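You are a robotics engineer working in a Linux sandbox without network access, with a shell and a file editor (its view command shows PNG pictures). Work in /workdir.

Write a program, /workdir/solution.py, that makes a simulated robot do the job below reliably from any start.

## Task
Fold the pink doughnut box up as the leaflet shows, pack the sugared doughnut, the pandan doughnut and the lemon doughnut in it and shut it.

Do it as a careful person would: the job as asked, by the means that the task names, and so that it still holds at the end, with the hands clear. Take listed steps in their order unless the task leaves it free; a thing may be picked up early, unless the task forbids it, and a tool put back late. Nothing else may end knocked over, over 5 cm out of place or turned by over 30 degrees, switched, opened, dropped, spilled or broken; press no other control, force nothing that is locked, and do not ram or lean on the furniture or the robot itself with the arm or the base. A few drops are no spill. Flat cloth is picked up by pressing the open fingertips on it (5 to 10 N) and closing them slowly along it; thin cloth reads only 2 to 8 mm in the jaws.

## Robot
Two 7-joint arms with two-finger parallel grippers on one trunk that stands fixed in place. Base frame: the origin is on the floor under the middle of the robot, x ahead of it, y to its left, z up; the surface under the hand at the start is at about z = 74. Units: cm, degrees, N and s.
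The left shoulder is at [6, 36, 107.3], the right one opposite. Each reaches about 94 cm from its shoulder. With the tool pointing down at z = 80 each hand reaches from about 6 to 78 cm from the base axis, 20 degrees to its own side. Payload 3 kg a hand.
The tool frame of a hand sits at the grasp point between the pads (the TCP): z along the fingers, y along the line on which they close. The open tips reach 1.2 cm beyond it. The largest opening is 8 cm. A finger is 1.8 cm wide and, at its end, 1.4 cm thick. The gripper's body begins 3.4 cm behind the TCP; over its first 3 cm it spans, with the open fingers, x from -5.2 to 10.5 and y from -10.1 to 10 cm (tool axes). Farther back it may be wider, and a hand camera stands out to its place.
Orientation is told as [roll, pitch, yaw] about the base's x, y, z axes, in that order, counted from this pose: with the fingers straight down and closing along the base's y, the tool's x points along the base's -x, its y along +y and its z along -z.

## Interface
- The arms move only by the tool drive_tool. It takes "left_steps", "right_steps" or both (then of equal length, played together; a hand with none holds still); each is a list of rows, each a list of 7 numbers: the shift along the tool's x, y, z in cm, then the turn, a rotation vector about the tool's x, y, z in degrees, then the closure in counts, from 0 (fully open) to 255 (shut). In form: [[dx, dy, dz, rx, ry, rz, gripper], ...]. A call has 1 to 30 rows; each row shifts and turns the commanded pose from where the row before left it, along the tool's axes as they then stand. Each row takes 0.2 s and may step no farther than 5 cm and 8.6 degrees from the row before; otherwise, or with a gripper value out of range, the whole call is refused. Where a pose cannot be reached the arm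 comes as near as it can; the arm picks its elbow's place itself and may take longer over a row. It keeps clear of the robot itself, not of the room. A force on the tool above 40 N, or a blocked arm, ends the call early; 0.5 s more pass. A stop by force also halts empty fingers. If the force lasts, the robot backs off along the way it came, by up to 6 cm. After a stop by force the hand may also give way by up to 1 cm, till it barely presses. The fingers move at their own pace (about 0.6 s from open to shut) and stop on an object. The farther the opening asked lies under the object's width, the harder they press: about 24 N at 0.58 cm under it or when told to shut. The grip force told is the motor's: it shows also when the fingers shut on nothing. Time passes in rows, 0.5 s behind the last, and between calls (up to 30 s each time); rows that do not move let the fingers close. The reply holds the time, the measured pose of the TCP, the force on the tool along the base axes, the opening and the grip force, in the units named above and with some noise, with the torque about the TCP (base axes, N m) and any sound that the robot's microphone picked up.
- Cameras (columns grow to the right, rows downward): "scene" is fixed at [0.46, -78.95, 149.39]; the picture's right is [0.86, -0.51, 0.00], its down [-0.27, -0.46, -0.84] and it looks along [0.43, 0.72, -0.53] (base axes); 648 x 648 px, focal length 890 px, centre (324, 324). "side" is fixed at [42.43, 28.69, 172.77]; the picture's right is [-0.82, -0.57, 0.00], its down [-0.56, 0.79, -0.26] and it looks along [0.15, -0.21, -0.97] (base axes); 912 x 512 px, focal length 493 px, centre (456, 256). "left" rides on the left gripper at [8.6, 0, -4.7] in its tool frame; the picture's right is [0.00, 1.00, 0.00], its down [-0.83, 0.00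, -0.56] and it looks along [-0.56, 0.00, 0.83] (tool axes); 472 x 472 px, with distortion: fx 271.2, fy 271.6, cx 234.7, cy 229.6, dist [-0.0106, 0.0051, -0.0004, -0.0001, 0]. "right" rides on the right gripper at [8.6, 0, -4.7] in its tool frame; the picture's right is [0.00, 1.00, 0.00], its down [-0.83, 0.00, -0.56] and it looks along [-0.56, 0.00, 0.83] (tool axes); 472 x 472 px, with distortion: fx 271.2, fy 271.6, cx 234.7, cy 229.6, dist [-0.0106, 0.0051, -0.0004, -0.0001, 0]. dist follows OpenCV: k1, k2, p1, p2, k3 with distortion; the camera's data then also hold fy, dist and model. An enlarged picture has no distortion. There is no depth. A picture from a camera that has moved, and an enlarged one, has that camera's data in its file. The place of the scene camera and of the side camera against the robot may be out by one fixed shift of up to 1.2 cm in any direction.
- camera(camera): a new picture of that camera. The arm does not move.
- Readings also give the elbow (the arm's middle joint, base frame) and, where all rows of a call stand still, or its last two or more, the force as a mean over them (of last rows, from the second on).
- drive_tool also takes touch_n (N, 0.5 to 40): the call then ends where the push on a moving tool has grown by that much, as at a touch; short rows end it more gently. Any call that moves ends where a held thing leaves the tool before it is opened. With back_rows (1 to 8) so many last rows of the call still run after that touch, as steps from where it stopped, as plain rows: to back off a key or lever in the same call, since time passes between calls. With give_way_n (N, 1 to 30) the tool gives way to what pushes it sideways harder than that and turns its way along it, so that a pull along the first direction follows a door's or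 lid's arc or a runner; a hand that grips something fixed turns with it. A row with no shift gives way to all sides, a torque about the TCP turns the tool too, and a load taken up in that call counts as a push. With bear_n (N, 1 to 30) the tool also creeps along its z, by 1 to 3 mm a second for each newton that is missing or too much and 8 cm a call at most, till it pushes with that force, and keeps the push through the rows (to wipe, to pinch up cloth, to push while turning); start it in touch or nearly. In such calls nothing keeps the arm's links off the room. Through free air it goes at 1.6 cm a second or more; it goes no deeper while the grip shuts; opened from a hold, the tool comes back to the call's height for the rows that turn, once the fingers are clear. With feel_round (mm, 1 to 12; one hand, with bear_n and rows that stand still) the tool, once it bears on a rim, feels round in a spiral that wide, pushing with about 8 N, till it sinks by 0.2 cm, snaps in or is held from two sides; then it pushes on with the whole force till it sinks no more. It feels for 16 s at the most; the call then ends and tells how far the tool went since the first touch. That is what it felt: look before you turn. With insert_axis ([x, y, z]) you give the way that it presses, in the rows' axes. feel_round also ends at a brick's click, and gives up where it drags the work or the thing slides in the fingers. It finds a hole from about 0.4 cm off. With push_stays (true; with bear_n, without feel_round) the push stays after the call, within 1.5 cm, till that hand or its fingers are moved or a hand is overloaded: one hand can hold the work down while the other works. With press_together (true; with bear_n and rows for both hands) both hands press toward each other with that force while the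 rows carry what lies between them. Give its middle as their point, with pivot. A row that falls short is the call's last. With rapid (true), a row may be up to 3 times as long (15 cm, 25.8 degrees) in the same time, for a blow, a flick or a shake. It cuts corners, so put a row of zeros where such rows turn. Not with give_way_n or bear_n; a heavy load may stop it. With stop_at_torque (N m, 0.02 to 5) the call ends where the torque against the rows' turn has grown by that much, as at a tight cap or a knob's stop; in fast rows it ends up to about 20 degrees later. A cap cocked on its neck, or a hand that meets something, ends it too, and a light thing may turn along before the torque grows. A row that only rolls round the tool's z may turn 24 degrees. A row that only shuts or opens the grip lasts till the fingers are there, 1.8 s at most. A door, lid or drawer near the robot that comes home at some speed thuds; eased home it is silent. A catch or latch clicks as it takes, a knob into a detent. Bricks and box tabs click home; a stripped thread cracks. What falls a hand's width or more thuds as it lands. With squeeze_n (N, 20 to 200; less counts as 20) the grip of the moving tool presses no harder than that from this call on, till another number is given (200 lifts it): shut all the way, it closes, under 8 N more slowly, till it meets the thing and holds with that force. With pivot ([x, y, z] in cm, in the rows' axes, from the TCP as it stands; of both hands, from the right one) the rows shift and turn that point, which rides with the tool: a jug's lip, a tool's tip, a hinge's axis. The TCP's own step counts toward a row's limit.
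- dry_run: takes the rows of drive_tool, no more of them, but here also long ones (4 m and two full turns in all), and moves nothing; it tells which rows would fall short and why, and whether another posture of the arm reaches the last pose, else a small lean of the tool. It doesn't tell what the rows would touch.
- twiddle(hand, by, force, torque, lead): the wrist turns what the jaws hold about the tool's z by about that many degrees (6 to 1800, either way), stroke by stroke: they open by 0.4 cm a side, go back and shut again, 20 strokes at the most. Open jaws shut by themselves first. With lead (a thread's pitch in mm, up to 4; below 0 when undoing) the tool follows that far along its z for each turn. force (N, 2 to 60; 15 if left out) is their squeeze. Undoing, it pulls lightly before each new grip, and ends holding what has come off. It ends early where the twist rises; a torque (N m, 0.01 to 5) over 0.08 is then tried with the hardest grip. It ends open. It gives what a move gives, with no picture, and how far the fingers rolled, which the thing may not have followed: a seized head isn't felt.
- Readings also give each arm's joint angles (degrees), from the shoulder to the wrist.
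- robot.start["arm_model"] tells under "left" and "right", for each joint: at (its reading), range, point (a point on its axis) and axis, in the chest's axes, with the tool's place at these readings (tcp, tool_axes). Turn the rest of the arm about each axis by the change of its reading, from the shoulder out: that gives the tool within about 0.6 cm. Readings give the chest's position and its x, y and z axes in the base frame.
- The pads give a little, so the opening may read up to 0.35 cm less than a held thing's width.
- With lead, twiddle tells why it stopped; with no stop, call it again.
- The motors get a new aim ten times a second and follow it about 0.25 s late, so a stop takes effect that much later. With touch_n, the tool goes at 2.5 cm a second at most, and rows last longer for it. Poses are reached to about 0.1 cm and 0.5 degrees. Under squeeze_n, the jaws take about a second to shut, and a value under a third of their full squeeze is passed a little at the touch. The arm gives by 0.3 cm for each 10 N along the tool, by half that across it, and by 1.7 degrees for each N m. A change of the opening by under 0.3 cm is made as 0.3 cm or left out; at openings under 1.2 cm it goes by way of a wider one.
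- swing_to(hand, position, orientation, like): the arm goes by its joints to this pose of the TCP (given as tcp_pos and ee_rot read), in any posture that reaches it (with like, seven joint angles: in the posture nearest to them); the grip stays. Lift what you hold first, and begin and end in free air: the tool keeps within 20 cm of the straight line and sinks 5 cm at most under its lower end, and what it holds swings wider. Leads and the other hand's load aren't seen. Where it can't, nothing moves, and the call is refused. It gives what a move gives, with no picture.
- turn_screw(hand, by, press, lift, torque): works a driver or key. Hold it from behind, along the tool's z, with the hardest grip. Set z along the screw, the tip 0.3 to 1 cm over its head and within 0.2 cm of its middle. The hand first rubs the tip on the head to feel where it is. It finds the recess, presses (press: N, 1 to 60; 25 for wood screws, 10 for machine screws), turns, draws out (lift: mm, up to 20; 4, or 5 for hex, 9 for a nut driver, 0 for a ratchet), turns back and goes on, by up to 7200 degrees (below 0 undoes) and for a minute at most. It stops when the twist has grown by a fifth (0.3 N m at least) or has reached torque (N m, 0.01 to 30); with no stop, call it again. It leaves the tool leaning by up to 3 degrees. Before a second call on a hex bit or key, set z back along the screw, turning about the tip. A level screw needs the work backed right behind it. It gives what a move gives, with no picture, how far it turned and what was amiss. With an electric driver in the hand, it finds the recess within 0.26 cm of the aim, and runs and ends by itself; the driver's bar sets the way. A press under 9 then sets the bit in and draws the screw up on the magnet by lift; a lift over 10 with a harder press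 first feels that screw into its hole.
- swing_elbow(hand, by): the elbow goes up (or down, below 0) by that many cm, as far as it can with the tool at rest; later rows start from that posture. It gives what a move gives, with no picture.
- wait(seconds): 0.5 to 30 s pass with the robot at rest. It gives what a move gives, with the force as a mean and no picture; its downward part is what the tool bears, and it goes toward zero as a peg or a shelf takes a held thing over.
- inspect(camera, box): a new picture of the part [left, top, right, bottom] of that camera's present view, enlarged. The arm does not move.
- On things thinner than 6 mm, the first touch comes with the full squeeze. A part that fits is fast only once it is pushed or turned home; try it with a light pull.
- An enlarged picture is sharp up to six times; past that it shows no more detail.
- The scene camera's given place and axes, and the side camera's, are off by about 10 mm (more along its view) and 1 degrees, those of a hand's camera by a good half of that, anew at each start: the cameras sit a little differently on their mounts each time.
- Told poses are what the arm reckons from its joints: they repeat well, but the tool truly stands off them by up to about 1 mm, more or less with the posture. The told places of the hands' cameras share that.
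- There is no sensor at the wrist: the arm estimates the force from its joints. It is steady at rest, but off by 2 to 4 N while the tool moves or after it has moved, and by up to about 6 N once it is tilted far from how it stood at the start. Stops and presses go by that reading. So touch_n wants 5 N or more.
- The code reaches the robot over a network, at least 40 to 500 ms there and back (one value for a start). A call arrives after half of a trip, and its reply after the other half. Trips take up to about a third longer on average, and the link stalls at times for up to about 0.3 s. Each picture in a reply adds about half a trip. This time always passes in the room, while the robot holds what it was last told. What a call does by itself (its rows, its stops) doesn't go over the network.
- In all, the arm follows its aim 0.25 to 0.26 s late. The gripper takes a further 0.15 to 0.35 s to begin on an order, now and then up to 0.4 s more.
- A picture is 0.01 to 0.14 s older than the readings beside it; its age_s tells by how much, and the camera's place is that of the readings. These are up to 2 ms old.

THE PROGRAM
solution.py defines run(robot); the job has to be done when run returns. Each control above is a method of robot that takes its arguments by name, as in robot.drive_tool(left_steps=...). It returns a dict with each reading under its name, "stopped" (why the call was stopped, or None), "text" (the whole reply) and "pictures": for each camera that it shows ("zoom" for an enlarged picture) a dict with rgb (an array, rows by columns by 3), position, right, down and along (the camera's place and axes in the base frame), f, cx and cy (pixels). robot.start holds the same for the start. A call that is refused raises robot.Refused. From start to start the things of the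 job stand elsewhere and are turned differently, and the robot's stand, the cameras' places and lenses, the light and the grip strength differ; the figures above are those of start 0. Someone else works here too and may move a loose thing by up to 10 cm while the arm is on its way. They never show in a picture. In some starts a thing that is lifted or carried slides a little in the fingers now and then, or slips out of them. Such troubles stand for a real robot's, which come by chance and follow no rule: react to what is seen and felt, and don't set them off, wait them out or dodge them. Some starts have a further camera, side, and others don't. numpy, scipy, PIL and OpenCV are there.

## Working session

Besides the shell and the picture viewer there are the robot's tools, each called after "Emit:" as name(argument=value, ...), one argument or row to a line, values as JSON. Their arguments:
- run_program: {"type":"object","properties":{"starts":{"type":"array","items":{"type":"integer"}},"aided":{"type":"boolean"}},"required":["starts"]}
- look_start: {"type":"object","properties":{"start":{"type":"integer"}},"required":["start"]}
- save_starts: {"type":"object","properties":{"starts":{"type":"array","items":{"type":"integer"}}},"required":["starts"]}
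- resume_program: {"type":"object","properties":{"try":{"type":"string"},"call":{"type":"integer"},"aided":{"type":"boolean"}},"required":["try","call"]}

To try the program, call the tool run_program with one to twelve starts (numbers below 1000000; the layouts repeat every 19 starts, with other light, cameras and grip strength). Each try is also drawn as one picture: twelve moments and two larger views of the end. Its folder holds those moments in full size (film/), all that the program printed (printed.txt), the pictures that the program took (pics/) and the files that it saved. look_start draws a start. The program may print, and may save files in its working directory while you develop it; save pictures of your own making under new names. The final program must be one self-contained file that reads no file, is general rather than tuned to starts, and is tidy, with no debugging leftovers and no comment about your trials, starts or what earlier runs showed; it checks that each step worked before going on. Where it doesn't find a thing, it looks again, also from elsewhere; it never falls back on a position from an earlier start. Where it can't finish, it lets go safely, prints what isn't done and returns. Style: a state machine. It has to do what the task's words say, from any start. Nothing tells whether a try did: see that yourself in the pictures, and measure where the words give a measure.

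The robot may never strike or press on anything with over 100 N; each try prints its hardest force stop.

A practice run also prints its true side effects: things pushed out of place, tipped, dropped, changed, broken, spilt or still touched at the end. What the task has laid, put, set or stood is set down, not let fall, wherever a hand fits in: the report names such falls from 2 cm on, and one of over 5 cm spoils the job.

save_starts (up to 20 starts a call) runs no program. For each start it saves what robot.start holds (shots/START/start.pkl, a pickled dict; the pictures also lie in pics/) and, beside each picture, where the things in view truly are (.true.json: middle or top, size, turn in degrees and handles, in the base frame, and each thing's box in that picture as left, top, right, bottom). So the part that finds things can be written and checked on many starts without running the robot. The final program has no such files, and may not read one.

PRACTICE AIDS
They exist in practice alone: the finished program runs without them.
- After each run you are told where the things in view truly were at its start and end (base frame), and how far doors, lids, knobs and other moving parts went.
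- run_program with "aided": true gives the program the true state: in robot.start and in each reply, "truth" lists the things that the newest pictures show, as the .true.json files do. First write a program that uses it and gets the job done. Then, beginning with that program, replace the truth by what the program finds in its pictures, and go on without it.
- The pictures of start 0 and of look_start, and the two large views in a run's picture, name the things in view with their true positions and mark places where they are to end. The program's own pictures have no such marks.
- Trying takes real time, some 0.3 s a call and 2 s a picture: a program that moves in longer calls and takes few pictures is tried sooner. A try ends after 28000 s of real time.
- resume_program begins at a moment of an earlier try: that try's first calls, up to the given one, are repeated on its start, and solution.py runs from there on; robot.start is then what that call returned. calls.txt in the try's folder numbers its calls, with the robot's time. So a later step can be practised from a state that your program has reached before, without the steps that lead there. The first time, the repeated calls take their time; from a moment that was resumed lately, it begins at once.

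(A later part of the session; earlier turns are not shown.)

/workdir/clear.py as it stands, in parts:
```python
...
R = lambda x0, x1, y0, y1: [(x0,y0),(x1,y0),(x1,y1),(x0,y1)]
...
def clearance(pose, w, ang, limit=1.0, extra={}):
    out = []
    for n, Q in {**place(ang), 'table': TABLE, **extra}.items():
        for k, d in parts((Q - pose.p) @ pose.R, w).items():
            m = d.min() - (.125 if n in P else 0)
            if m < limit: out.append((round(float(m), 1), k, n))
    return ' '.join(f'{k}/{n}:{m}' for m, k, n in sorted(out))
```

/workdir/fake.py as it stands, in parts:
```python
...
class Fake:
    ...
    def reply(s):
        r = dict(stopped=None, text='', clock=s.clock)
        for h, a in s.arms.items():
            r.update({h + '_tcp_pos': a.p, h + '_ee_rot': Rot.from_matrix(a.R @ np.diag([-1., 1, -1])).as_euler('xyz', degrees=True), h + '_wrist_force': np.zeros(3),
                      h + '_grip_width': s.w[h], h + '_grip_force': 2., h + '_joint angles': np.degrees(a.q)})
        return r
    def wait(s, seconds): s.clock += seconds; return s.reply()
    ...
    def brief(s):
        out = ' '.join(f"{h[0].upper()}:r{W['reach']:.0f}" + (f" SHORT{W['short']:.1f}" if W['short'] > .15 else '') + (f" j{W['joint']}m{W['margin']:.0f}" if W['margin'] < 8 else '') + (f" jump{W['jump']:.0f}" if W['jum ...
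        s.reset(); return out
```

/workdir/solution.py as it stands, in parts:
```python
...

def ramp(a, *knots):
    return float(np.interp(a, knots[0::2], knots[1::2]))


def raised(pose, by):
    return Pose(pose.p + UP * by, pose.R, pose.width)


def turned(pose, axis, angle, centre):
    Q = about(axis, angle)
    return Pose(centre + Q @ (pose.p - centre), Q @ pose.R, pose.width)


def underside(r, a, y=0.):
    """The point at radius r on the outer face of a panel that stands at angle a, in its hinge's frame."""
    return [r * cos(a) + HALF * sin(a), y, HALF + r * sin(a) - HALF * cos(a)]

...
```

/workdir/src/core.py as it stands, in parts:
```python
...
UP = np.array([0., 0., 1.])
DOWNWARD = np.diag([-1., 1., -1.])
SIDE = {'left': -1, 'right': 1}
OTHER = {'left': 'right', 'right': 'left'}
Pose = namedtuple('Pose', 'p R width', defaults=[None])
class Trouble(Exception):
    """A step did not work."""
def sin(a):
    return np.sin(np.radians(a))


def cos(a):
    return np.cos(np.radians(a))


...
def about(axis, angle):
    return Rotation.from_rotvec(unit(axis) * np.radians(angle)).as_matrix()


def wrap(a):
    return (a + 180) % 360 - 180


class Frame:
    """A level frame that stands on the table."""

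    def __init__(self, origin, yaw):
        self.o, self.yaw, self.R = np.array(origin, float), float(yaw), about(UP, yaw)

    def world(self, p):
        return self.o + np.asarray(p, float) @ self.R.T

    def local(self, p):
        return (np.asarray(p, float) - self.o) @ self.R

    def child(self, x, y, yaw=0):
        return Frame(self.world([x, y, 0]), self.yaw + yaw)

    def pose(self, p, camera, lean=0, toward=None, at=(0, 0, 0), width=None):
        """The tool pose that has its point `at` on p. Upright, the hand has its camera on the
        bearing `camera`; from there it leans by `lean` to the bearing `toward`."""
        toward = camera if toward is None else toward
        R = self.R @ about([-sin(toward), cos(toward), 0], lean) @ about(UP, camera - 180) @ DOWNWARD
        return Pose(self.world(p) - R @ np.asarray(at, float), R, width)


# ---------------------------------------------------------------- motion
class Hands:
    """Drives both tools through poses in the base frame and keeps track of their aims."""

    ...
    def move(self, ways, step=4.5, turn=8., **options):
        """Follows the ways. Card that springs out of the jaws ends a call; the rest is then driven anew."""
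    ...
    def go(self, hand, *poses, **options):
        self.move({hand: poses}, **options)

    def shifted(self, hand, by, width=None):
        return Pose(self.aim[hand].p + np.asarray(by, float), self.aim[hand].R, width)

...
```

```bash
cd /workdir/src; python3 - <<'EOF'
s=open('core.py').read()
s=s.replace('''class Frame:
    """A level frame''','''def ramp(a, *knots):
    """Interpolates between knots given as a0, value0, a1, value1, ..."""
    return float(np.interp(a, knots[0::2], knots[1::2]))


def raised(pose, by):
    return pose._replace(p=pose.p + UP * by)


def turned(pose, axis, angle, centre):
    Q = about(axis, angle)
    return Pose(centre + Q @ (pose.p - centre), Q @ pose.R, pose.width)


class Frame:
    """A level frame''')
s=s.replace('''

# ---------------------------------------------------------------- motion''','''

class End:
    """The box's frame as the hand that works at one end has it: x points out of that end, y to the lid."""

    def __init__(self, box, hand):
        self.box, self.hand, self.other, self.k = box, hand, OTHER[hand], SIDE[hand]

    def bearing(self, b):
        return b if self.k > 0 else 180 - b

    def pose(self, p, camera, lean=0, toward=None, at=(0, 0, 0), width=None):
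        toward = camera if toward is None else toward
        return self.box.pose([self.k * p[0], p[1], p[2]], self.bearing(camera), lean, self.bearing(toward),
                             (at[0], self.k * at[1], at[2]), width)


# ---------------------------------------------------------------- motion''')
open('core.py','w').write(s)
EOF
cat > moves.py <<'EOF'


# ---------------------------------------------------------------- hand movements on the card
TIP, FLANK, FINGER = 1.25, .88, 1.38    # a fingertip: its reach past the TCP, half its width, its thickness


def underside(r, a):
    """The point at radius r on the outer face of a panel that stands at angle a, in its hinge's frame."""
    return [r * cos(a) + HALF * sin(a), 0, HALF + r * sin(a) - HALF * cos(a)]


def pusher(hinge, reach, a, lean, overlap):
    """Shut fingers behind a panel of that reach: its edge lies on their flank, later their tip on its face."""
    if a < 90 - lean:
        return hinge.pose(underside(reach, a), 0, lean, at=(-FLANK, 0, TIP - overlap), width=0)
    return hinge.pose(underside(reach - overlap, a), 0, lean, at=(-FLANK, 0, TIP), width=0)


def presser(box, x, y, bearing, height):
    """Open fingers with the lower edges of their tips at that height over the flat card."""
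    return box.pose([x, y, 2 * HALF + height], bearing, 25, at=(FLANK, 0, TIP), width=8)


class Lift:
    """Walks the shut fingertips down the cut edge of a flat panel, corner by corner, till it lies on their flank."""
    STEP = .55
    YAW, ROLL = np.degrees(np.arcsin([.2 / FINGER, STEP / 2 / FINGER]))

    def __init__(self, hinge, reach, push, more, leaned=1.8):
        self.hinge, self.reach, self.push, self.more, self.leaned = hinge, reach, push, more, leaned

    def corner(self, k, x, z, yaw, roll, lean=0, up=0):
        return self.hinge.pose([x, k * FINGER, z], yaw, np.hypot(roll, lean), np.degrees(np.arctan2(-roll, lean)),
                               at=(-FLANK, -k * FINGER, TIP - up), width=0)

    def ready(self):
        return self.corner(1, self.reach + 1, 2.5, self.YAW, 0)

    def walk(self, H, hand):
        far, near, top = self.reach + .6, self.reach - self.push, self.STEP + .2
        H.go(hand, self.corner(1, far, .4, self.YAW, 0), step=.4)
        H.go(hand, self.corner(1, far, -.03, self.YAW, 0), self.corner(1, near, -.03, self.YAW, 0), step=.15)
        H.go(hand, self.corner(1, near - self.more / 3, top, self.YAW, self.ROLL),
             self.corner(1, near - self.more / 2, top, 0, self.ROLL),
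             self.corner(-1, near - self.more, .2, -self.YAW, self.ROLL), step=.2, turn=3)

    def at(self, height, ease=0., overlap=STEP):
        x = np.sqrt(self.reach ** 2 - height ** 2) - self.push - self.more + ease
        k = ramp(height, .7, 1, 1.4, 0)
        return self.corner(-1, x, height + .2, -self.YAW * k, self.ROLL * k,
                           ramp(height, .6, 0, self.leaned, 27), overlap)


HEIGHTS = (.8, 1, 1.2, 1.4, 1.6, 1.8, 2.2, 2.8, 3.4, 4, 5, 6, 7, 8.5, 10)


def lift_front(H, hinge):
    """Raises the flat front wall and lets it down to where it rests."""
    lift = Lift(hinge, 6.5, .7, .3)
    H.go('right', raised(lift.ready(), 18), lift.ready())
    lift.walk(H, 'right')
    H.go('right', *[lift.at(6.5 * sin(a), ramp(a, 25, 0, 45, .5), ramp(a, 25, .55, 60, 1.3))
                    for a in (6, 7.5, *range(9, 20, 2), 22, 25, 28, 31, *range(35, 61, 5))])
    H.go('right', *[pusher(hinge, 6.5, a, 27, 1) for a in (50, 40, 30, 20)], step=1)


def crease_front(H, hinge, first):
    """Bends the front wall far over and holds it there, so that it springs back to upright."""
    def way(a):
        return pusher(hinge, 6.5, a, ramp(a, 70, 27, 120, 15), 1.3)
    H.go('right', *map(way, np.arange(first, 151, 5)), step=1)
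    H.wait(60)
    H.go('right', *map(way, range(145, 59, -10)), step=1.5)
    H.go('right', H.shifted('right', 20 * UP))


def fold_back(H, box, angle):
    """Raises back wall, lid and tuck flap as one sheet, and creases the back wall's hinge."""
    reach = 23.35

    def hinge(a):
        return box.child(ramp(a, 66, 4.5, 100, -1), 5.65, 90)

    def rising(a):
        return pusher(hinge(a), reach - ramp(a, 30, .6, 70, .2), a, 27, ramp(a, 35, .55, 55, 1.2, 64, 1.2, 75, 3))

    def way(a):
        radius = ramp(a, 95, 20, 110, 17, 120, 12, 128, 8, 134, 5.5)
        return pusher(hinge(a), reach, a, ramp(a, 120, 27, 140, 18), reach - radius)
    first = int(np.clip(angle - 10, 5, 80))
    if angle < 8:
        lift, first = Lift(hinge(0), reach, .5, .25), 30
        H.go('left', raised(lift.ready(), 20), raised(lift.ready(), 8), lift.ready())
        lift.walk(H, 'left')
        H.go('left', *map(lift.at, HEIGHTS))
    else:
        beyond = pusher(hinge(first), reach + 2.5, first, 27, .5)
        H.go('left', raised(beyond, 24 - reach * sin(first)), beyond, rising(first))
    H.go('left', *map(rising, [*range(first, 75, 5), 75]), step=1.5)
    H.go('left', *map(way, [*range(80, 96, 5), *range(100, 121, 4), *range(122, 151, 2)]), step=1.5)
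    H.wait(60)
    H.go('left', *map(way, [*range(146, 99, -4), 90, 80, 70]), step=2.5)
    H.go('left', raised(way(70), 12))


def front_grip(E, y=-5.7, z=4.2, width=0):
    return E.pose([0, y, z], 180, width=width)


def pinch_front(H, E):
    """The hand of the other end takes the front wall from just above it."""
    H.go(E.other, front_grip(E, -7.5, 9, 7))
    H.go(E.other, front_grip(E, -7.2, width=7), front_grip(E, width=5), front_grip(E), step=1.5)
    H.wait(.5)
    if not .1 < H.width(E.other) < .7:
        raise Trouble('the front wall is not in the jaws')


def side_grip(E, y=-3.1, z=5.2, width=0, lean=30):
    return E.pose([-10.5, y, z], -90, lean, width=width)


def pinch_side(H, E):
    """The hand of the other end takes its side wall, leaning clear of the lid."""
    H.go(E.other, side_grip(E, z=7, width=4.5))
    H.go(E.other, side_grip(E, z=5.5, width=4.5), side_grip(E, z=5.5), step=1.5)
    H.go(E.other, side_grip(E, z=5.5), side_grip(E), step=.2)
    if not .5 < H.width(E.other) < 1.4:
        raise Trouble('the side wall is not in the jaws')


def rim_press(E, height):
    return E.pose([-10.95, 0, 6.77 + height], 180, 38, at=(.7 - FLANK, 0, TIP), width=8)


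def fold_front_ear(H, E):
    """The back of one open finger sweeps the ear far in and holds it there."""
    def way(e):
        touch = np.array([10.5, -5.65]) + 3.4 * np.array([cos(e), sin(e)]) + HALF * np.array([sin(e), -cos(e)])
        return E.pose([*touch, 3.7], -90, at=(-FLANK * np.clip(cos(e) * 3, -1, 1), ramp(e, 0, 4.7, 20, 6.2), 0), width=8)
    H.go(E.hand, E.pose([26, -8, 22], -90, width=8), raised(way(-35), 5))
    H.go(E.hand, way(-35), step=2)
    H.go(E.hand, *map(way, range(-20, 151, 10)), step=1)
    H.wait(20)
    H.go(E.hand, *map(way, range(140, 49, -10)), step=1.5)
    H.go(E.hand, E.pose([26, -5, 12], -90, width=8))


def level(E, x, y, z, width=0):
    """A hand that lies almost level and points in from the end, under the lid's wing."""
    return E.pose([x, y, z], 180, 69, 0, width=width)


def lay_hand(H, E):
    H.go(E.hand, E.pose([26, 0, 16], -90, width=0), E.pose([26, 4, 12], -135, 35, 0), level(E, 21, 10, 6))


def right_hand(H, E):
    H.go(E.hand, E.pose([26, 0, 12], -135, 35, 0), E.pose([28, 0, 16], -90))


def fold_back_ear(H, E):
    def way(e):
        r = 4.4 / cos(min(e, 0) / 2) if e < 10 else ramp(e, 10, 4.4, 60, 3.9, 120, 2.8)
        touch = np.array([10.5, 5.65]) + r * np.array([cos(e), -sin(e)]) + HALF * np.array([sin(e), cos(e)])
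        return E.pose([*touch, 4.1], 180, 69, 0, at=(FLANK, -FINGER * np.clip(cos(e) * 2, -1, 1), TIP), width=0)
    lay_hand(H, E)
    H.go(E.hand, way(-45), step=1.5)
    H.go(E.hand, *map(way, [*range(-30, 91, 10), *range(95, 156, 5)]), step=1)
    H.wait(20)
    H.go(E.hand, *map(way, range(145, 49, -10)), step=1.5)
    H.go(E.hand, level(E, 21, 2, 6))
    right_hand(H, E)


def erect_back(H, E):
    """Pushes the sagging back wall upright, so that its ear lies where the side wall will wrap it."""
    lay_hand(H, E)
    H.go(E.hand, level(E, 17, 11.5, 4.5, 3), level(E, 10, 11.5, 4.5, 3), step=2)
    H.go(E.hand, level(E, 10, 8.3, 4.5, 3), step=.5)
    H.go(E.hand, level(E, 10, 10, 4.5, 3), level(E, 21, 10, 6), step=2)
    right_hand(H, E)


def lift_flap(H, E):
    """Raises the flat side flap and lets it down to where it rests."""
    reach, hinge = 13.58, E.box.child(E.k * 10.82, 0, E.bearing(0))
    lift = Lift(hinge, reach, .5, .25, 4.5)
    H.go(E.hand, raised(lift.ready(), 12), lift.ready())
    lift.walk(H, E.hand)
    H.go(E.hand, *map(lift.at, HEIGHTS[:-3]))
    H.go(E.hand, *[pusher(hinge, reach - ramp(a, 30, .6, 70, .2), a, 27, ramp(a, 35, .55, 55, 1.2))
                   for a in range(30, 71, 5)], step=1.5)
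    H.wait(15)
    H.go(E.hand, *[pusher(hinge, reach, a, 27, 1.5) for a in range(60, 29, -10)], step=1.5)
    H.go(E.hand, E.pose([27, 0, 8], 0, 20), E.pose([30, 0, 12], -90, width=8))


def roll_flap(H, E):
    """One open finger stands the flap up and rolls its inner wall over the ears; then the jaws clamp
    the double wall and push its tabs down into their slots."""
    def pose(x, z, lean=0, at=(0, 0, 0), width=8):
        return turned(E.pose([x, -.8, z], -90, lean, 0, at, width), E.box.R[:, 0], 8, E.box.world([0, -.8, z]))

    def rising(a):
        x, _, z = underside(13.4, a)
        return pose(10.82 + x, z, ramp(a, 30, 0, 60, 20), (0, 4 + FINGER, TIP - 1.6))

    def rolling(a, width=8):
        x, _, z = underside(ramp(a, 110, 4.6, 180, 4, 210, 3.4), a)
        return pose(10.35 + x, ramp(a, 180, 7, 230, 6.55) + z, ramp(a, 130, 20, 200, 0),
                    (0, width / 2 + ramp(a, 150, FINGER, 190, 0), TIP), width)

    def clamp(x, z, width):
        H.go(E.hand, pose(x, z, width=width), step=.4)
        H.wait(.5)
    H.go(E.hand, pose(25.5, 6.6, 0, (0, 4 + FINGER, TIP - 1.6)), rising(29), step=2)
    H.go(E.hand, *map(rising, range(35, 86, 5)), step=1)
    H.go(E.hand, *map(rolling, range(110, 201, 10)), step=1)
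    H.go(E.hand, *[rolling(200, w) for w in (7.5, 7, 6.5, 6, 5.5, 5, 4.5, 4.1)], step=1)
    for stage in ((9.05, 4, 3.8), (9.6, 3.8, 2.6), (10.1, 3.9, 1.5), (10.4, 4, 0)):
        clamp(*stage)
    jammed, heard = H.width(E.hand) > 1.3, H.heard
    if not jammed:
        for stage in ((10.4, 4, .9), (10.4, 3, .9), (10.4, 3, 2.2)):
            clamp(*stage)
    H.go(E.hand, H.shifted(E.hand, 0, 3), pose(10.4, 9, width=3), E.pose([24, -3, 14], -90))
    if jammed or H.heard == heard:
        raise Trouble('the tabs have not clicked home')


def fold_wing(H, E):
    """The jaws come in level, bend the wing far in and squeeze it toward the lid."""
    def way(e):
        r = ramp(e, 60, 4.3, 120, 3.4)
        w = min(6.5, r * sin(e) + .3 + ramp(e, 110, 2.8, 156, 0)) if e > 90 else ramp(e, 30, 2, 70, 6.5)
        touch = [9.7 + r * cos(e) + HALF * sin(e), 5.9 - r * sin(e) + HALF * cos(e), 13.2]
        return E.pose(touch, 180, 80, 0, at=(FLANK, -w / 2 - ramp(e, 70, FINGER, 110, 0), TIP), width=w)
    H.go(E.hand, E.pose([28, 0, 18], -90, width=2), E.pose([26, 5, 17], -135, 40, 0), E.pose([21, 10.5, 13.4], 180, 80, 0))
    H.go(E.hand, way(-30), step=1.5)
    H.go(E.hand, *map(way, [*range(-20, 131, 10), 138, 146, 156]), step=1)
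    H.wait(20)
    H.go(E.hand, *map(way, (140, 120, 100, 80)), step=1.5)
    H.go(E.hand, E.pose([21, 4, 13.4], 180, 80, 0), E.pose([26, 0, 17], -135, 40, 0), E.pose([28, 0, 18], -90))


def along(a):
    """The direction, in the box's frame, of a lid or tuck flap that has turned by a from upright."""
    return np.array([0, -sin(a), cos(a)])


def fold_tuck(H, E, lid, tuck):
    """Pinches the tuck flap and turns it far over while the lid bends back, which leaves the box wide open."""
    def way(angles, r=4.7, width=0):
        p = np.array([4, 5.85, 6.63]) + 10.95 * along(angles[0]) + r * along(sum(angles))
        pose = E.pose(p, 0, sum(angles), -90, width=width)
        return turned(pose, pose.R[:, 1], -20, pose.p)
    first, bent = np.array([lid, tuck]), np.array([-65, 130])
    H.go(E.hand, way(first, 13, 7))
    H.go(E.hand, way(first, 4.7, 7), way(first), step=1.5)
    H.wait(.5)
    if not .1 < H.width(E.hand) < .7:
        raise Trouble('the tuck flap is not in the jaws')
    H.go(E.hand, *map(way, np.linspace(first, bent, 21)), step=1, turn=5)
    H.wait(20)
    H.go(E.hand, *map(way, np.linspace(bent, .6 * bent, 8)), step=1)
    H.go(E.hand, way(.6 * bent, 4.7, 5))
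    H.go(E.hand, way(.6 * bent, 12, 5), E.pose([20, -2, 32], -45))


def shut_lid(H, E, lid, tuck):
    """One finger brings the lid over while the other bends the tuck flap in behind the front wall;
    then the first presses the lid home."""
    width, last, hinge = 5., 68, np.array([-3, 5.55, 6.63])

    def straddle(a, off=0):
        t = ramp(a, min(lid, -10), tuck, 0, 95, 30, 114, 56, 114, last, 104)
        touch = hinge + 10.95 * along(a) + 3 * along(a + t) + (HALF + off) * along(a + t - 90)
        depth = HALF - (touch - hinge) @ along(a - 90)
        lean = max(-5, a - np.degrees(np.arccos(min(1, depth / width))))
        at = (0, width / 2 + ramp(a + t - lean, 75, FINGER, 105, 0), TIP)
        return E.pose(touch, 0, lean, -90, at, width), lean

    pose, leaned = straddle(last)
    radius = np.hypot(*(E.box.local(pose.p + pose.R @ [0, -E.k * width / 2, TIP]) - hinge)[1:])

    def press(a):
        touch = hinge + (radius + ramp(a, last, 0, 90, 1)) * along(a) + HALF * along(a - 90)
        return E.pose(touch, 0, ramp(a, last, leaned, 78, 2, 88, -5), -90, (0, -width / 2, TIP), width)
    H.go(E.hand, raised(straddle(lid, 2)[0], 8), straddle(lid, 1.5)[0])
    angles = [*np.arange(lid, 30, 4), *range(32, 46, 3), *range(48, last + 1, 2)]
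    H.go(E.hand, *[straddle(a)[0] for a in angles if a >= lid], step=.7)
    H.go(E.hand, *map(press, (70, 72, 74, 76, 78, 82, 86, 88, 90, 92)), step=.5)
    H.wait(30)
    H.go(E.hand, raised(press(92), 1.5), step=.3)
    H.go(E.hand, raised(press(92), 14))


# ---------------------------------------------------------------- hand movements on the doughnuts
def holds_doughnut(H):
    """A light grip's force reads unevenly, so it is read up to three times."""
    for _ in range(3):
        if H.reply['right_grip_force'] > .55:
            return True
        H.wait(.5)
    return False


def grip_doughnut(H, pose):
    """Narrows the jaws, a millimetre more at each go, till they just bear on the soft doughnut."""
    for width in (5.25, 5.15, 5.05, 4.95, 4.85):
        H.go('right', pose._replace(width=5.75))
        H.go('right', *[pose._replace(width=width)] * 3)
        H.wait(.5)
        if H.reply['right_grip_force'] > .8:
            return
    raise Trouble('there is no doughnut in the jaws')
EOF
cat > /tmp/t4.py <<'EOF'
import sys,time,re; sys.path.insert(0,'/workdir')
from fake import *
HALF=.125
exec(open('/workdir/src/core.py').read()); exec(open('/workdir/src/moves.py').read())
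from clear import *
B=Frame([0,0,0],0)
for h in SIDE:
  E=End(B,h)
  for back,front in ((87,84),(80,84),(90,90),(92,78)):
    ang=dict(back=back,front=front,LbackE=-12,RbackE=-12)
    print(h,back,front,[clearance(front_grip(E,y,z),w,ang,.8) for y,z,w in ((-7.5,20,7),(-7.5,9,7),(-7.2,4.2,7),(-5.7,4.2,5),(-5.7,4.2,.25))])
EOF
python3 /tmp/t4.py | head -4; grep -n "hold_front" ../runs/04[3-9]*/solution.py | grep -v "def " | cut -c1-220
```

```text
left 87 84 ['', '', '', '', 'tip/front:-0.4 finger/front:-0.2']
left 80 84 ['', '', '', '', 'tip/front:-0.4 finger/front:-0.2']
left 90 90 ['', '', '', '', 'finger/front:0.0 tip/front:-0.0']
left 92 78 ['', '', '', 'body/lid:0.4', 'tip/front:-0.7 finger/front:-0.6 body/lid:0.4']
../runs/043_start5/solution.py:401:    hold_front(H, S, note)
../runs/045_start5/solution.py:421:    hold_front(H, S, note, 0, 0, 0)
../runs/045_start5/solution.py:425:    hold_front(H, S, note)
../runs/045_start5/solution.py:432:    hold_front(H, S, note)
../runs/048_start5/solution.py:454:    hold_front(H, S, note)
../runs/049_start5/solution.py:456:    hold_front(H, S, note)
```

```bash
cd /workdir/src; python3 - <<'EOF'
s=open('moves.py').read()
a=s.index('def front_grip'); b=s.index('def side_grip')
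s=s[:a]+'''def front_grip(E, firm, y=-5.7, z=0., width=0):
    """On the front wall: in its middle to tow the box, or near the other end to hold it firmly."""
    x, height, lean = (-5.5, 4.7, 20) if firm else (0, 4.2, 0)
    return E.pose([x, y, height + z], 180, lean, width=width)


def pinch_front(H, E, firm):
    """The hand of the other end takes the front wall; for a firm hold it then presses it down."""
    z = .35 * firm
    H.go(E.other, front_grip(E, firm, -7.5, 5, 7), front_grip(E, firm, -7.2, z, 7), front_grip(E, firm, z=z, width=5),
         front_grip(E, firm, z=z), step=1.5)
    H.go(E.other, front_grip(E, firm, z=z), front_grip(E, firm), step=.2)
    if not .1 < H.width(E.other) < .7:
        raise Trouble('the front wall is not in the jaws')


'''+s[b:]
s=s.replace('def right_hand(','def stand_hand(').replace('right_hand(H, E)','stand_hand(H, E)')
s=s.replace('''def crease_front(H, hinge, first):
    """Bends the front wall far over and holds it there, so that it springs back to upright."""
    def way(a):
        return pusher(hinge, 6.5, a, ramp(a, 70, 27, 120, 15), 1.3)
    H.go('right', *map(way, np.arange(first, 151, 5)), step=1)
''','''def crease_front(H, hinge, first):
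    """Bends the front wall far over and holds it there, so that it springs back to upright."""
    def way(a):
        return pusher(hinge, 6.5, a, ramp(a, 70, 27, 120, 15), 1.3)
    H.go('right', *map(way, [*range(first, 148, 5), 150]), step=1)
''')
open('moves.py','w').write(s)
EOF
cat > job.py <<'EOF'


# ---------------------------------------------------------------- the job
# What has to stay off the serving board in each place: (half length, front, back) in the box's frame.
FLAT_ZONE = ((25.5, -7, 7), (16.5, -8, 29))
FLAP_ZONE = ((27.5, -8.5, 8.5),)
BOX_ZONE = ((15, -6, 12),)
# Where the doughnuts go, in turn: x, y, the TCP's height and the hand's lean.
PLACES = ((0, 1.6, 3.85, 8), (-4.15, -1.9, 3.7, 0), (4.15, -1.9, 3.7, 0))


def clearance(box, zone, points):
    x, y, _ = box.local(points).T
    return min(np.hypot(np.maximum(abs(x) - half, 0), y - np.clip(y, front, back)).min() for half, front, back in zone)


def apart(a, b):
    """How far the card of a box moves between two frames."""
    return np.linalg.norm(a.o - b.o) + abs(wrap(a.yaw - b.yaw)) / 4


class Job:
    """The state machine. A state acts, looks at what came of it and names the next state, or raises Trouble."""

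    def __init__(self, robot):
        self.robot, self.H = robot, Hands(robot)
        self.eyes = Eyes(robot, self.H)
        self.grip = None

    @property
    def box(self):
        return self.eyes.box

    def run(self):
        state, failures = ('survey',), Counter()
        while state:
            try:
                if failures[state]:
                    self.recover()
                state = getattr(self, state[0])(*state[1:])
            except (Trouble, self.robot.Refused) as trouble:
                failures[state] += 1
                print(f'{" ".join(state)}: {trouble}')
                if failures[state] > 3:
                    return self.give_up(state)
        print('The box is folded, packed and shut.')

    def recover(self):
        self.withdraw()
        if self.box:
            self.eyes.look(*self.eyes.loose)

    def give_up(self, state):
        try:
            self.withdraw()
        except (Trouble, self.robot.Refused) as trouble:
            print(f'The hands are not clear: {trouble}')
        print(f'Not done: {" ".join(state)} and all that comes after it.')

    # ------------------------------------------------------------ hands to and from the box
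    def lookout(self, hand):
        """High over that end of the box, with the camera looking along it."""
        return End(Frame(self.box.o, -90), hand).pose([16, 0, 36], 0, width=8)

    def post(self, *hands):
        """Sends free hands up to their lookouts."""
        H = self.H
        H.move({h: [Pose(np.r_[H.aim[h].p[:2], max(H.aim[h].p[2], TABLE + 28)], H.aim[h].R), self.lookout(h)]
                for h in hands})

    def release(self):
        if self.grip:
            H, (kind, hand), self.grip = self.H, self.grip, None
            H.go(hand, H.shifted(hand, 0, max(3.5, H.width(hand))))
            H.go(hand, H.shifted(hand, 6 * UP if kind != 'side' else -7 * H.aim[hand].R[:, 2]))
            self.post(hand)

    def withdraw(self):
        """Takes both hands away from wherever they are."""
        H = self.H
        for hand in sorted(SIDE, key=lambda h: bool(self.grip) and h == self.grip[1]):
            if self.box and H.aim[hand].p[2] < TABLE + 27:
                pinching = .1 < H.width(hand) < 2 and H.reply[hand + '_grip_force'] > 5
                H.go(hand, H.shifted(hand, 0, 3.5 if pinching else None))
                H.go(hand, H.shifted(hand, -8 * H.aim[hand].R[:, 2]), step=2)
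                H.go(hand, Pose(np.r_[H.aim[hand].p[:2], TABLE + 30], DOWNWARD))
        self.grip = None
        if self.box:
            self.post(*SIDE)

    def approach(self, hand, way):
        """Brings a hand near along way(box), and again if the box has been moved in the meantime."""
        for _ in range(4):
            box = self.box
            self.H.go(hand, *way(box))
            self.eyes.look()
            if apart(box, self.box) < 1.2:
                return
            self.post(hand)
        raise Trouble('the box does not stay in its place')

    def hold(self, kind, hand):
        """Has the other hand hold the box, in one of four ways, for work at this hand's end."""
        H, holder = self.H, OTHER[hand]
        if self.grip != (kind, holder):
            self.release()
            if kind == 'side':
                self.approach(holder, lambda box: [side_grip(End(box, hand), -8, 20, 4.5, 10),
                                                   side_grip(End(box, hand), -6, 10, 4.5)])
                pinch_side(H, End(self.box, hand))
            elif kind == 'rim':
                self.approach(holder, lambda box: [rim_press(End(box, hand), z) for z in (16, 3)])
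                H.go(holder, rim_press(End(self.box, hand), 1.2))
                H.go(holder, rim_press(End(self.box, hand), -.95), step=.3)
            else:
                self.approach(holder, lambda box: [front_grip(End(box, hand), kind == 'front', -7.5, z, 7) for z in (22, 6)])
                pinch_front(H, End(self.box, hand), kind == 'front')
                self.eyes.angles['front'] = 90
            self.grip = kind, holder
            self.eyes.look()
        return End(self.box, hand)

    def tow(self, x, y, yaw, zone):
        """Tows the box by its front wall to the first place left of (x, y) that it can reach clear of the board."""
        start, doughnuts = self.box, self.eyes.doughnuts
        needed = min(7.7, clearance(start, zone, doughnuts) - .2)
        yaw = start.yaw + wrap(yaw - start.yaw)
        for y in np.arange(y, y + 30, .5):
            goal, turn = Frame([x, y, TABLE], yaw), Frame([min(x, start.o[0]), y, TABLE], start.yaw)
            passed = [Frame(a.o + k * (b.o - a.o), a.yaw + k * (b.yaw - a.yaw))
                      for a, b in ((start, turn), (turn, goal)) for k in np.linspace(0, 1, 15)]
            if clearance(goal, zone, doughnuts) > 7.7 and all(clearance(f, zone, doughnuts) > needed for f in passed):
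                break
        if apart(start, goal) > 3:
            self.hold('tow', 'right')
            self.H.go('left', *[front_grip(End(f, 'right'), False) for f in (turn, goal)], step=1.5, turn=5)
            self.eyes.box = goal
            self.release()
            self.eyes.look()
            if apart(self.box, goal) > 3:
                raise Trouble('the box has not come along')

    def verify(self, least, **expected):
        """Looks at the panels that were just folded."""
        self.eyes.angles.update(expected)
        self.eyes.look(*expected)
        for panel in expected:
            if self.eyes.angles[panel] < least:
                raise Trouble(f'the panel "{panel}" stands at {self.eyes.angles[panel]:.0f} degrees')

    # ------------------------------------------------------------ the states
    def survey(self):
        H, eyes = self.H, self.eyes
        for y in (0, 14, -14):
            H.move({h: [Pose(np.array([33, 10 + y - 18 * SIDE[h], TABLE + 38]), DOWNWARD, 8)] for h in SIDE})
            views = eyes.views()
            if eyes.find_blank(views):
                break
        else:
            raise Trouble('the flat box is nowhere to be seen')
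        middle = Frame(self.box.world([0, 5, 0]), -90)
        H.move({h: [End(middle, h).pose([16, -8, 25], -45)] for h in SIDE})
        views += eyes.views()
        self.post(*SIDE)
        eyes.study(views + eyes.views())
        return 'front_wall',

    def front_wall(self):
        H, angle = self.H, self.eyes.angles['front']
        self.approach('left', lambda box: [presser(box, -2.5, 3.8, 135, z) for z in (20, 4)])
        box, hinge = self.box, self.box.child(3, -5.65, -90)
        first = 25 if angle < 10 else int(angle) - 10
        if angle < 10:
            H.go('left', presser(box, -2.5, 3.8, 135, 1))
            H.go('left', presser(box, -2.5, 3.8, 135, -.55), step=.3)
            lift_front(H, hinge)
        else:
            beyond = pusher(hinge, 9, min(first, 45), 27, 1.3)
            H.go('right', raised(beyond, 16), beyond)
        H.go('left', H.shifted('left', 2 * UP), presser(box, -4, 9.5, 135, 1.5), presser(box, -4, 9.5, 135, .6))
        H.go('left', presser(box, -4, 9.5, 135, -.7), step=.3)
        crease_front(H, hinge, first)
        self.post(*SIDE)
        self.verify(72, front=84)
        return 'turn_blank',

    def turn_blank(self):
        self.tow(self.eyes.far - 37, 16, -45, FLAT_ZONE)
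        return 'back_wall',

    def back_wall(self):
        H = self.H
        self.approach('right', lambda box: [presser(box, 20, 0, 0, z) for z in (22, 4)])
        H.go('right', presser(self.box, 20, 0, 0, 1))
        H.go('right', presser(self.box, 20, 0, 0, -.7), step=.3)
        fold_back(H, self.box, self.eyes.angles['back'])
        self.post(*SIDE)
        self.verify(76, back=86)
        return 'square_blank',

    def square_blank(self):
        self.tow(min(51, self.eyes.far - 24), 20, -90, FLAP_ZONE)
        return 'ears', 'right'

    def ears(self, hand):
        E, angles = self.hold('front', hand), self.eyes.angles
        if angles[hand + ' front ear'] < 65:
            fold_front_ear(self.H, E)
        if angles[hand + ' back ear'] < 65:
            fold_back_ear(self.H, E)
        self.post(hand)
        self.verify(65, **{hand + ' front ear': 88, hand + ' back ear': 85})
        return ('ears', 'left') if hand == 'right' else ('raise_flap', 'left')

    def raise_flap(self, hand):
        E = self.hold('front', hand)
        if hand == 'left':
            erect_back(self.H, E)
        lift_flap(self.H, E)
        self.post(hand)
        self.verify(22, **{hand + ' outer': 35})
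        return 'side_wall', hand

    def side_wall(self, hand):
        E = self.hold('front', hand)
        self.H.go(hand, E.pose([30, 0, 24], -45), E.pose([30, 0, 12], -90))
        roll_flap(self.H, E)
        self.post(hand)
        self.eyes.angles.update({hand + ' ' + p: 90 for p in ('top', 'inner', 'front ear', 'back ear')}, back=90)
        self.verify(80, **{hand + ' outer': 90})
        return ('raise_flap', 'right') if hand == 'left' else ('bring_near',)

    def bring_near(self):
        if self.box.o[1] > 24:
            self.tow(min(50, self.eyes.far - 24), 20, -90, BOX_ZONE)
        return 'wing', 'left'

    def wing(self, hand):
        fold_wing(self.H, self.hold('side', hand))
        self.post(hand)
        self.verify(84, **{hand + ' wing': 92})
        return ('wing', 'right') if hand == 'left' else ('tuck',)

    def tuck(self):
        angles = self.eyes.angles
        fold_tuck(self.H, self.hold('side', 'right'), angles['lid'], angles['tuck'])
        self.post('right')
        angles.update(lid=-36, tuck=77)
        self.release()
        self.eyes.look('lid', 'tuck')
        if angles['tuck'] < 62 or angles['lid'] > -24:
            raise Trouble('the tuck flap is not creased or the lid is not wide open')
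        return 'pack', '1'

    def pack(self, number):
        H, eyes = self.H, self.eyes
        x, y, z, lean = PLACES[int(number) - 1]
        spot = eyes.doughnuts[int(number) - 1]

        def take(height, width=None):
            return Frame(spot, -90).pose([0, 0, height], -90, lean, width=width)

        def put(y, z, width=None):
            return self.box.pose([x, y, z], -90, lean, width=width)
        H.go('right', Pose(np.r_[spot[:2] - [8, 0], TABLE + 26], DOWNWARD, 7.5))
        eyes.views()
        H.go('right', take(12)._replace(p=take(12).p - [4, 0, 0]))
        eyes.views()
        H.go('right', take(5))
        eyes.views()
        H.go('right', take(.8), step=2)
        grip_doughnut(H, take(.8))
        H.go('right', take(9), step=2)
        if not holds_doughnut(H):
            raise Trouble('the doughnut has slipped')
        front = min(y, -.5)
        H.go('right', put(front, 11.5), step=2.5)
        eyes.look()
        H.go('right', put(front, z + 2), put(min(y, .5), z + .5), put(y, z), step=1)
        H.go('right', *[put(y, z, 5.8)] * 3)
        H.go('right', put(min(y, .5), z + 1), put(front, z + 4), put(front, 14, 7.5), step=2)
        H.go('right', self.box.pose([0, -6, 22], -90, width=8))
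        eyes.views()
        return ('pack', str(int(number) + 1)) if int(number) < 3 else ('shut',)

    def shut(self):
        self.post('right')
        self.eyes.look('lid', 'tuck')
        angles = self.eyes.angles
        shut_lid(self.H, self.hold('rim', 'left'), angles['lid'], angles['tuck'])
        self.post('left')
        angles.update(lid=90, tuck=90)
        self.release()
        self.H.wait(20)
        self.verify(85, lid=90)


def run(robot):
    Job(robot).run()
EOF
cat > aided.py <<'EOF'


# ---------------------------------------------------------------- aided eyes (development only)
TABLE, HALF = 74., .125
from collections import Counter
EDGES = [30,24,25.5,25,23.5,29,30,29,24.5,40,35,33.5,24.5,25.5,29,29.5,25,30.5,30.5]
BLANKS = [(52.3,26.1,-143),(45.2,28.8,-116),(40,4.5,-85),(46.8,15.1,-56),(41.5,20.3,-73),(43.1,25.9,-90),(51.3,22.4,-108),(53.9,27.4,-67),(47.8,19.6,-115),(59.2,24.7,-126),(54.4,26,-108),(55.9,30.4,-14),(43.5,17.6,-135),(43.2,23.1,-99),(47.8,14,-30),(48.1,13.5,-71),(44.9,26.6,-117),(44.7,18.7,-126),(50.6,24.2,-56)]
NAMES = ['front', 'back', 'lid', 'tuck'] + [h + ' ' + p for h in SIDE for p in ('front ear', 'back ear', 'outer', 'top', 'inner', 'wing')]
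class Eyes:
    def __init__(s, robot, H):
        s.robot, s.H, s.box, s.angles, s.loose = robot, H, None, {n: 0. for n in NAMES}, ()
    def views(s):
        return [s.robot.camera(camera=h) for h in SIDE]
    def look(s, *free):
        s.views(); s.box = true_box(); s.angles.update(true_angles())
    def find_blank(s, views):
        s.box = true_box(); return True
    def study(s, views):
        s.box = true_box()
        i = np.argmin([np.hypot(*(s.box.o[:2] - b[:2])) + abs(s.box.yaw - b[2]) for b in BLANKS]); s.far = EDGES[i] + 49
        s.doughnuts = np.array([KNOWN[n + ' doughnut']['centre'] for n in ('sugared', 'pandan', 'lemon')])
EOF
cat > dev.py <<'EOF'


# ---------------------------------------------------------------- development only
import sys, pickle, time
np.set_printoptions(precision=2, suppress=True, linewidth=200)
LOG = open('log.txt', 'w')
def log(*a): print(*a, file=LOG, flush=True)
_print = print
def print(*a): _print(*a); log('PRINT', *a)
def panel_name(n):
    return n.replace('pink doughnut box ', '').replace('lid wing', 'wing').replace('wall top', 'top').replace(' wall', '').replace(' flap', '')
def short(n): return n.replace('right ', 'R').replace('left ', 'L').replace(' ear', 'E')
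KNOWN = {}; SHOTS = []; JOB = []
def true_box(z=74.):
    t = KNOWN['pink doughnut box']
    return Frame([t['centre'][0], t['centre'][1], z], t['yaw'])
def true_angles(): return {panel_name(n): t['now'] for n, t in KNOWN.items() if 'now' in t}
class Spy:
    def __init__(s, r):
        s.r = r; s.start = r.start; s.Refused = r.Refused; s.n = 0; s.last = {}; s.note(r.start); s.t0 = time.time()
    def note(s, rep):
        for t in rep.get('truth', []): KNOWN[t['name']] = dict(t, call=s.n)
    def __getattr__(s, k):
        f = getattr(s.r, k)
        def g(*a, **kw):
            rep = f(*a, **kw); s.n += 1; s.note(rep)
            names, fr = [], sys._getframe(1)
            while fr and fr.f_code.co_name != 'run':
                if fr.f_code.co_name not in ('go', 'move', 'wait', 'views', '<listcomp>'): names.append(fr.f_code.co_name)
                fr = fr.f_back
            tag = '/'.join(names[::-1][:3])
            if k == 'camera':
                SHOTS.append(dict(n=s.n, tag=tag, hand=kw['camera'], known={a: dict(b) for a, b in KNOWN.items()}, pose=tuple(JOB[0].H.pose(kw['camera']))[:2] if kw['camera'] in SIDE else None,
                                  cam={a: b for a, b in rep['pictures'][kw['camera']].items() if a != 'rgb'}))
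                pickle.dump(SHOTS, open('shots.pkl', 'wb'))
            if k in ('drive_tool', 'wait'): s.state(rep, tag, [h for h in SIDE if h + '_steps' in kw])
            odd = [l for l in rep['text'].split('\n') if k != 'dry_run' and ('short' in l or 'sound' in l or 'heard' in l or 'microphone' in l or l.startswith('stopped'))]
            if odd: log('   !', s.n, ' '.join(odd)[:200])
            return rep
        return g
    def state(s, rep, tag, hands):
        f = lambda v, k: ','.join(f'{x:.{k}f}' for x in v)
        F = JOB[0].box or Frame([0, 0, 0], 0); A = true_angles()
        ch = {n: a for n, a in A.items() if abs(a - s.last.get(n, 0)) >= 2}; s.last.update(ch)
        b = KNOWN.get('pink doughnut box')
        bs = f"box({f(F.local(b['centre']), 1)})y{wrap(b['yaw'] - F.yaw):.0f}" + (f"t{b['tilt']}" if b['tilt'] else '') + ('' if b['call'] == s.n else '?') if b else ''
        hs = ' '.join(f"{h[0].upper()}({f(F.local(rep[h + '_tcp_pos']), 1)})F({f(np.array(rep[h + '_wrist_force']) @ F.R, 0)})w{rep[h + '_grip_width']:.1f}J({f(rep[h + '_joint angles'], 0)})" for h in hands)
        log(f"{s.n} {tag} t{rep['clock']:.0f} {hs} {bs}", ' '.join(f'{short(n)}={a:.0f}' for n, a in sorted(ch.items())))
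def run(robot):
    spy = Spy(robot); job = Job(spy); JOB.append(job)
    job.run(); log('real seconds', time.time() - spy.t0, 'cpu', time.process_time())
EOF
cat > /tmp/t5.py <<'EOF'
import sys,time,re,json,glob; sys.path.insert(0,'/workdir')
from fake import *
for f in ('core','aided','moves','job'): exec(open(f'/workdir/src/{f}.py').read())
import fake
def layout(i):
    T={}
    for f in glob.glob(f'/workdir/shots/{i}/pics/*.true.json'):
        for t in json.load(open(f))['things']: T[t['name']]=t
    return np.array([T[n+' doughnut']['centre'] for n in ('sugared','pandan','lemon')])
class Eyes(Eyes):
    def views(s): return []
    def look(s,*f): pass
    def find_blank(s,v): b=BLANKS[I]; s.box=Frame([b[0],b[1],74],b[2]); return True
    def study(s,v): s.far=EDGES[I]+49; s.doughnuts=layout(I)
class F2(Fake):
    def reply(s):
        r=super().reply()
        for h in SIDE:
            if s.w[h]==0: r[h+'_grip_width']=.6
        r['text']='click'; return r
    def drive_tool(s,**kw):
        r=super().drive_tool(**kw); b=s.brief()
        names,fr=[],sys._getframe(1)
        while fr.f_code.co_name!='run':
            if fr.f_code.co_name not in ('go','move'): names.append(fr.f_code.co_name)
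            fr=fr.f_back
        b=' '.join(x for x in re.split(' (?=[LR]:)',b) if re.search('SHORT|r7[12]',x))
        if b: OUT.append(('/'.join(names[::-1]),b))
        if names[0]=='tow': OUT.append(('to',str(np.round(s.arms['left'].p[:2]))))
        return r
for I in eval(sys.argv[1]):
    OUT=[]; j=Job(F2()); print=lambda *a:None; j.run(); del print
    seen={}
    for n,b in OUT: seen.setdefault(n,[]).append(b)
    print(I,j.box.o[:2],' | '.join(f'{n} {b[0] if n!="to" else b[1::2] if 0 else sorted(set(b))}' for n,b in seen.items()))
EOF
cd ..; time python3 /tmp/t5.py "range(19)"
```

```text
0 [51. 20.] front_wall/lift_front R:r72 | front_wall/lift_front/walk R:r72 | front_wall/crease_front R:r72 SHORT2.5 j7m0 | front_wall/post R:r72 SHORT1.9 j7m6 | to ['[38. 13.]', '[45. 20.]'] | wing/hold/pinch_side L:r28 SHORT0.2 j6m0 jump34 | tuck/release L:r29 SHORT0.6 j6m0 | tuck/release/post L:r45 SHORT13.9 j6m0 jump69 | shut/shut_lid L:r57 SHORT10.4 j6m0 jump59 | shut/post L:r45 SHORT10.0 j6m0
1 [49.  23.5] to ['[32. 16.]', '[43. 23.]'] | wing/hold/approach L:r40 SHORT0.3 j4m0 jump37 | wing/hold/pinch_side L:r26 SHORT0.6 j6m0 | tuck/release L:r27 SHORT1.1 j6m0 | tuck/release/post L:r44 SHORT17.6 j6m0 jump61 | shut/shut_lid L:r57 SHORT17.8 j1m0 jump53 | shut/post L:r42 SHORT11.9 j3m0 jump76
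2 [50.5 20. ] to ['[33. 12.]', '[45. 20.]'] | wing/hold/pinch_side L:r27 SHORT0.2 j6m0 | tuck/release L:r28 SHORT0.7 j6m0 | tuck/release/post L:r44 SHORT13.9 j6m0 jump67 | shut/shut_lid L:r57 SHORT10.3 j6m0 jump65 | shut/post L:r45 SHORT10.1 j6m0
3 [50. 20.] to ['[33. 12.]', '[44. 20.]'] | wing/hold/pinch_side L:r27 SHORT0.3 j6m0 | tuck/release L:r28 SHORT0.7 j6m0 | tuck/release/post L:r44 SHORT13.9 j6m0 jump65 | shut/shut_lid L:r56 SHORT12.9 j5m0 jump41 | shut/post L:r45 SHORT10.1 j6m0
4 [48.5 20. ] to ['[31. 25.]', '[43. 20.]', '[43. 27.]'] | wing/hold/approach L:r39 SHORT0.2 j4m0 jump57 | wing/hold/pinch_side L:r25 SHORT0.5 j6m0 | tuck/release L:r27 SHORT1.0 j6m0 | tuck/release/post L:r43 SHORT17.5 j6m0 jump74 | shut/shut_lid L:r60 SHORT25.0 j1m0 | shut/post L:r44 SHORT12.2 j3m0 jump81
5 [50. 20.] to ['[37. 18.]', '[44. 20.]', '[45. 26.]'] | wing/hold/pinch_side L:r27 SHORT0.3 j6m0 | tuck/release L:r28 SHORT0.7 j6m0 | tuck/release/post L:r44 SHORT13.9 j6m0 jump65 | shut/shut_lid L:r56 SHORT12.9 j5m0 jump41 | shut/post L:r45 SHORT10.1 j6m0
6 [50. 20.] to ['[38. 20.]', '[44. 20.]', '[45. 28.]'] | wing/hold/pinch_side L:r27 SHORT0.3 j6m0 | tuck/release L:r28 SHORT0.7 j6m0 | tuck/release/post L:r44 SHORT13.9 j6m0 jump65 | shut/shut_lid L:r56 SHORT12.9 j5m0 jump41 | shut/post L:r45 SHORT10.1 j6m0
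7 [50. 22.] to ['[37. 25.]', '[44. 22.]', '[45. 34.]'] | wing/hold/pinch_side L:r27 SHORT0.4 j6m0 | tuck/release L:r28 SHORT0.8 j6m0 | tuck/release/post L:r44 SHORT14.5 j4m0 jump60 | shut/shut_lid L:r56 SHORT13.4 j5m0 jump37 | shut/post L:r44 SHORT10.2 j6m0
8 [49.5 20. ] to ['[32. 15.]', '[44. 20.]'] | wing/hold/pinch_side L:r26 SHORT0.4 j6m0 | tuck/release L:r27 SHORT0.8 j6m0 | tuck/release/post L:r43 SHORT13.9 j4m0 jump61 | shut/shut_lid L:r56 SHORT12.9 j5m0 jump32 | shut/post L:r45 SHORT10.1 j6m0
9 [50. 20.] front_wall/lift_front/walk R:r72 SHORT1.4 | front_wall/lift_front R:r72 SHORT1.4 | front_wall/crease_front R:r71 | front_wall/post R:r71 | to ['[44. 20.]', '[45. 26.]', '[48. 19.]'] | wing/hold/pinch_side L:r27 SHORT0.3 j6m0 | tuck/release L:r28 SHORT0.7 j6m0 | tuck/release/post L:r44 SHORT13.9 j6m0 jump65 | shut/shut_lid L:r56 SHORT12.9 j5m0 jump41 | shut/post L:r45 SHORT10.1 j6m0
10 [50. 20.] to ['[43. 18.]', '[44. 20.]', '[45. 26.]'] | wing/hold/pinch_side L:r27 SHORT0.3 j6m0 | tuck/release L:r28 SHORT0.7 j6m0 | tuck/release/post L:r44 SHORT13.9 j6m0 jump65 | shut/shut_lid L:r56 SHORT12.9 j5m0 jump41 | shut/post L:r45 SHORT10.1 j6m0
11 [50. 26.] to ['[41. 28.]', '[44. 26.]', '[45. 37.]'] | wing/hold/approach L:r41 SHORT0.2 j6m0 | wing/hold/pinch_side L:r26 SHORT0.5 j6m0 | tuck/release L:r27 SHORT0.9 j6m0 | tuck/release/post L:r46 SHORT8.4 j4m0 jump67 | shut/shut_lid L:r58 SHORT9.2 j5m0 jump144 | shut/post L:r45 SHORT13.9 j5m0 jump31
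12 [49.5 23. ] to ['[32. 20.]', '[44. 23.]'] | ears/hold/pinch_front R:r55 SHORT1.3 j1m0 | raise_flap/hold/release R:r55 SHORT0.5 j1m0 | side_wall/roll_flap R:r55 SHORT1.8 j1m0 | side_wall/roll_flap/clamp R:r56 SHORT13.5 j1m0 | wing/hold/approach R:r58 SHORT2.4 j1m0 jump34 | wing/hold/pinch_side R:r50 SHORT1.8 j1m0 | wing/hold/release R:r51 SHORT1.0 j1m0 | wing/hold/release/post R:r59 SHORT2.5 j1m0 | tuck/fold_tuck R:r62 SHORT7.6 j1m0 | tuck/release L:r27 SHORT1.0 j6m0 | tuck/release/post L:r44 SHORT17.6 j6m0 jump81 | pack R:r61 SHORT20.8 j1m0 | shut/post R:r60 SHORT18.1 j1m0 jump34 | shut/shut_lid L:r60 SHORT22.1 j1m0
13 [50.5 20. ] to ['[33. 12.]', '[45. 20.]'] | wing/hold/pinch_side L:r27 SHORT0.2 j6m0 | tuck/release L:r28 SHORT0.7 j6m0 | tuck/release/post L:r44 SHORT13.9 j6m0 jump67 | pack R:r60 SHORT16.5 j1m0 | shut/post R:r60 SHORT13.4 j1m0 | shut/shut_lid L:r57 SHORT10.3 j6m0 jump65
14 [51. 23.] to ['[37. 12.]', '[45. 23.]'] | wing/hold/pinch_side L:r27 SHORT0.3 j6m0 | tuck/release L:r28 SHORT0.7 j6m0
15 [51. 20.] to ['[37. 12.]', '[45. 20.]'] | wing/hold/pinch_side L:r28 SHORT0.2 j6m0 jump34 | tuck/release L:r29 SHORT0.6 j6m0 | tuck/release/post L:r45 SHORT13.9 j6m0 jump69 | shut/shut_lid L:r57 SHORT10.4 j6m0 jump59 | shut/post L:r45 SHORT10.0 j6m0
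16 [50. 20.] to ['[33. 25.]', '[44. 20.]', '[44. 28.]']
17 [51. 20.] to ['[38. 16.]', '[45. 20.]'] | wing/hold/pinch_side L:r28 SHORT0.2 j6m0 jump34 | tuck/release L:r29 SHORT0.6 j6m0 | tuck/release/post L:r45 SHORT13.9 j6m0 jump69 | shut/shut_lid L:r57 SHORT10.4 j6m0 jump59 | shut/post L:r45 SHORT10.0 j6m0
18 [50. 20.] to ['[38. 22.]', '[44. 20.]', '[45. 31.]'] | wing/hold/pinch_side L:r27 SHORT0.3 j6m0 | tuck/release L:r28 SHORT0.7 j6m0 | tuck/release/post L:r44 SHORT13.9 j6m0 jump65 | shut/shut_lid L:r56 SHORT12.9 j5m0 jump41 | shut/post L:r45 SHORT10.1 j6m0
real	0m47.445s
user	0m47.323s
sys	0m0.128s
```

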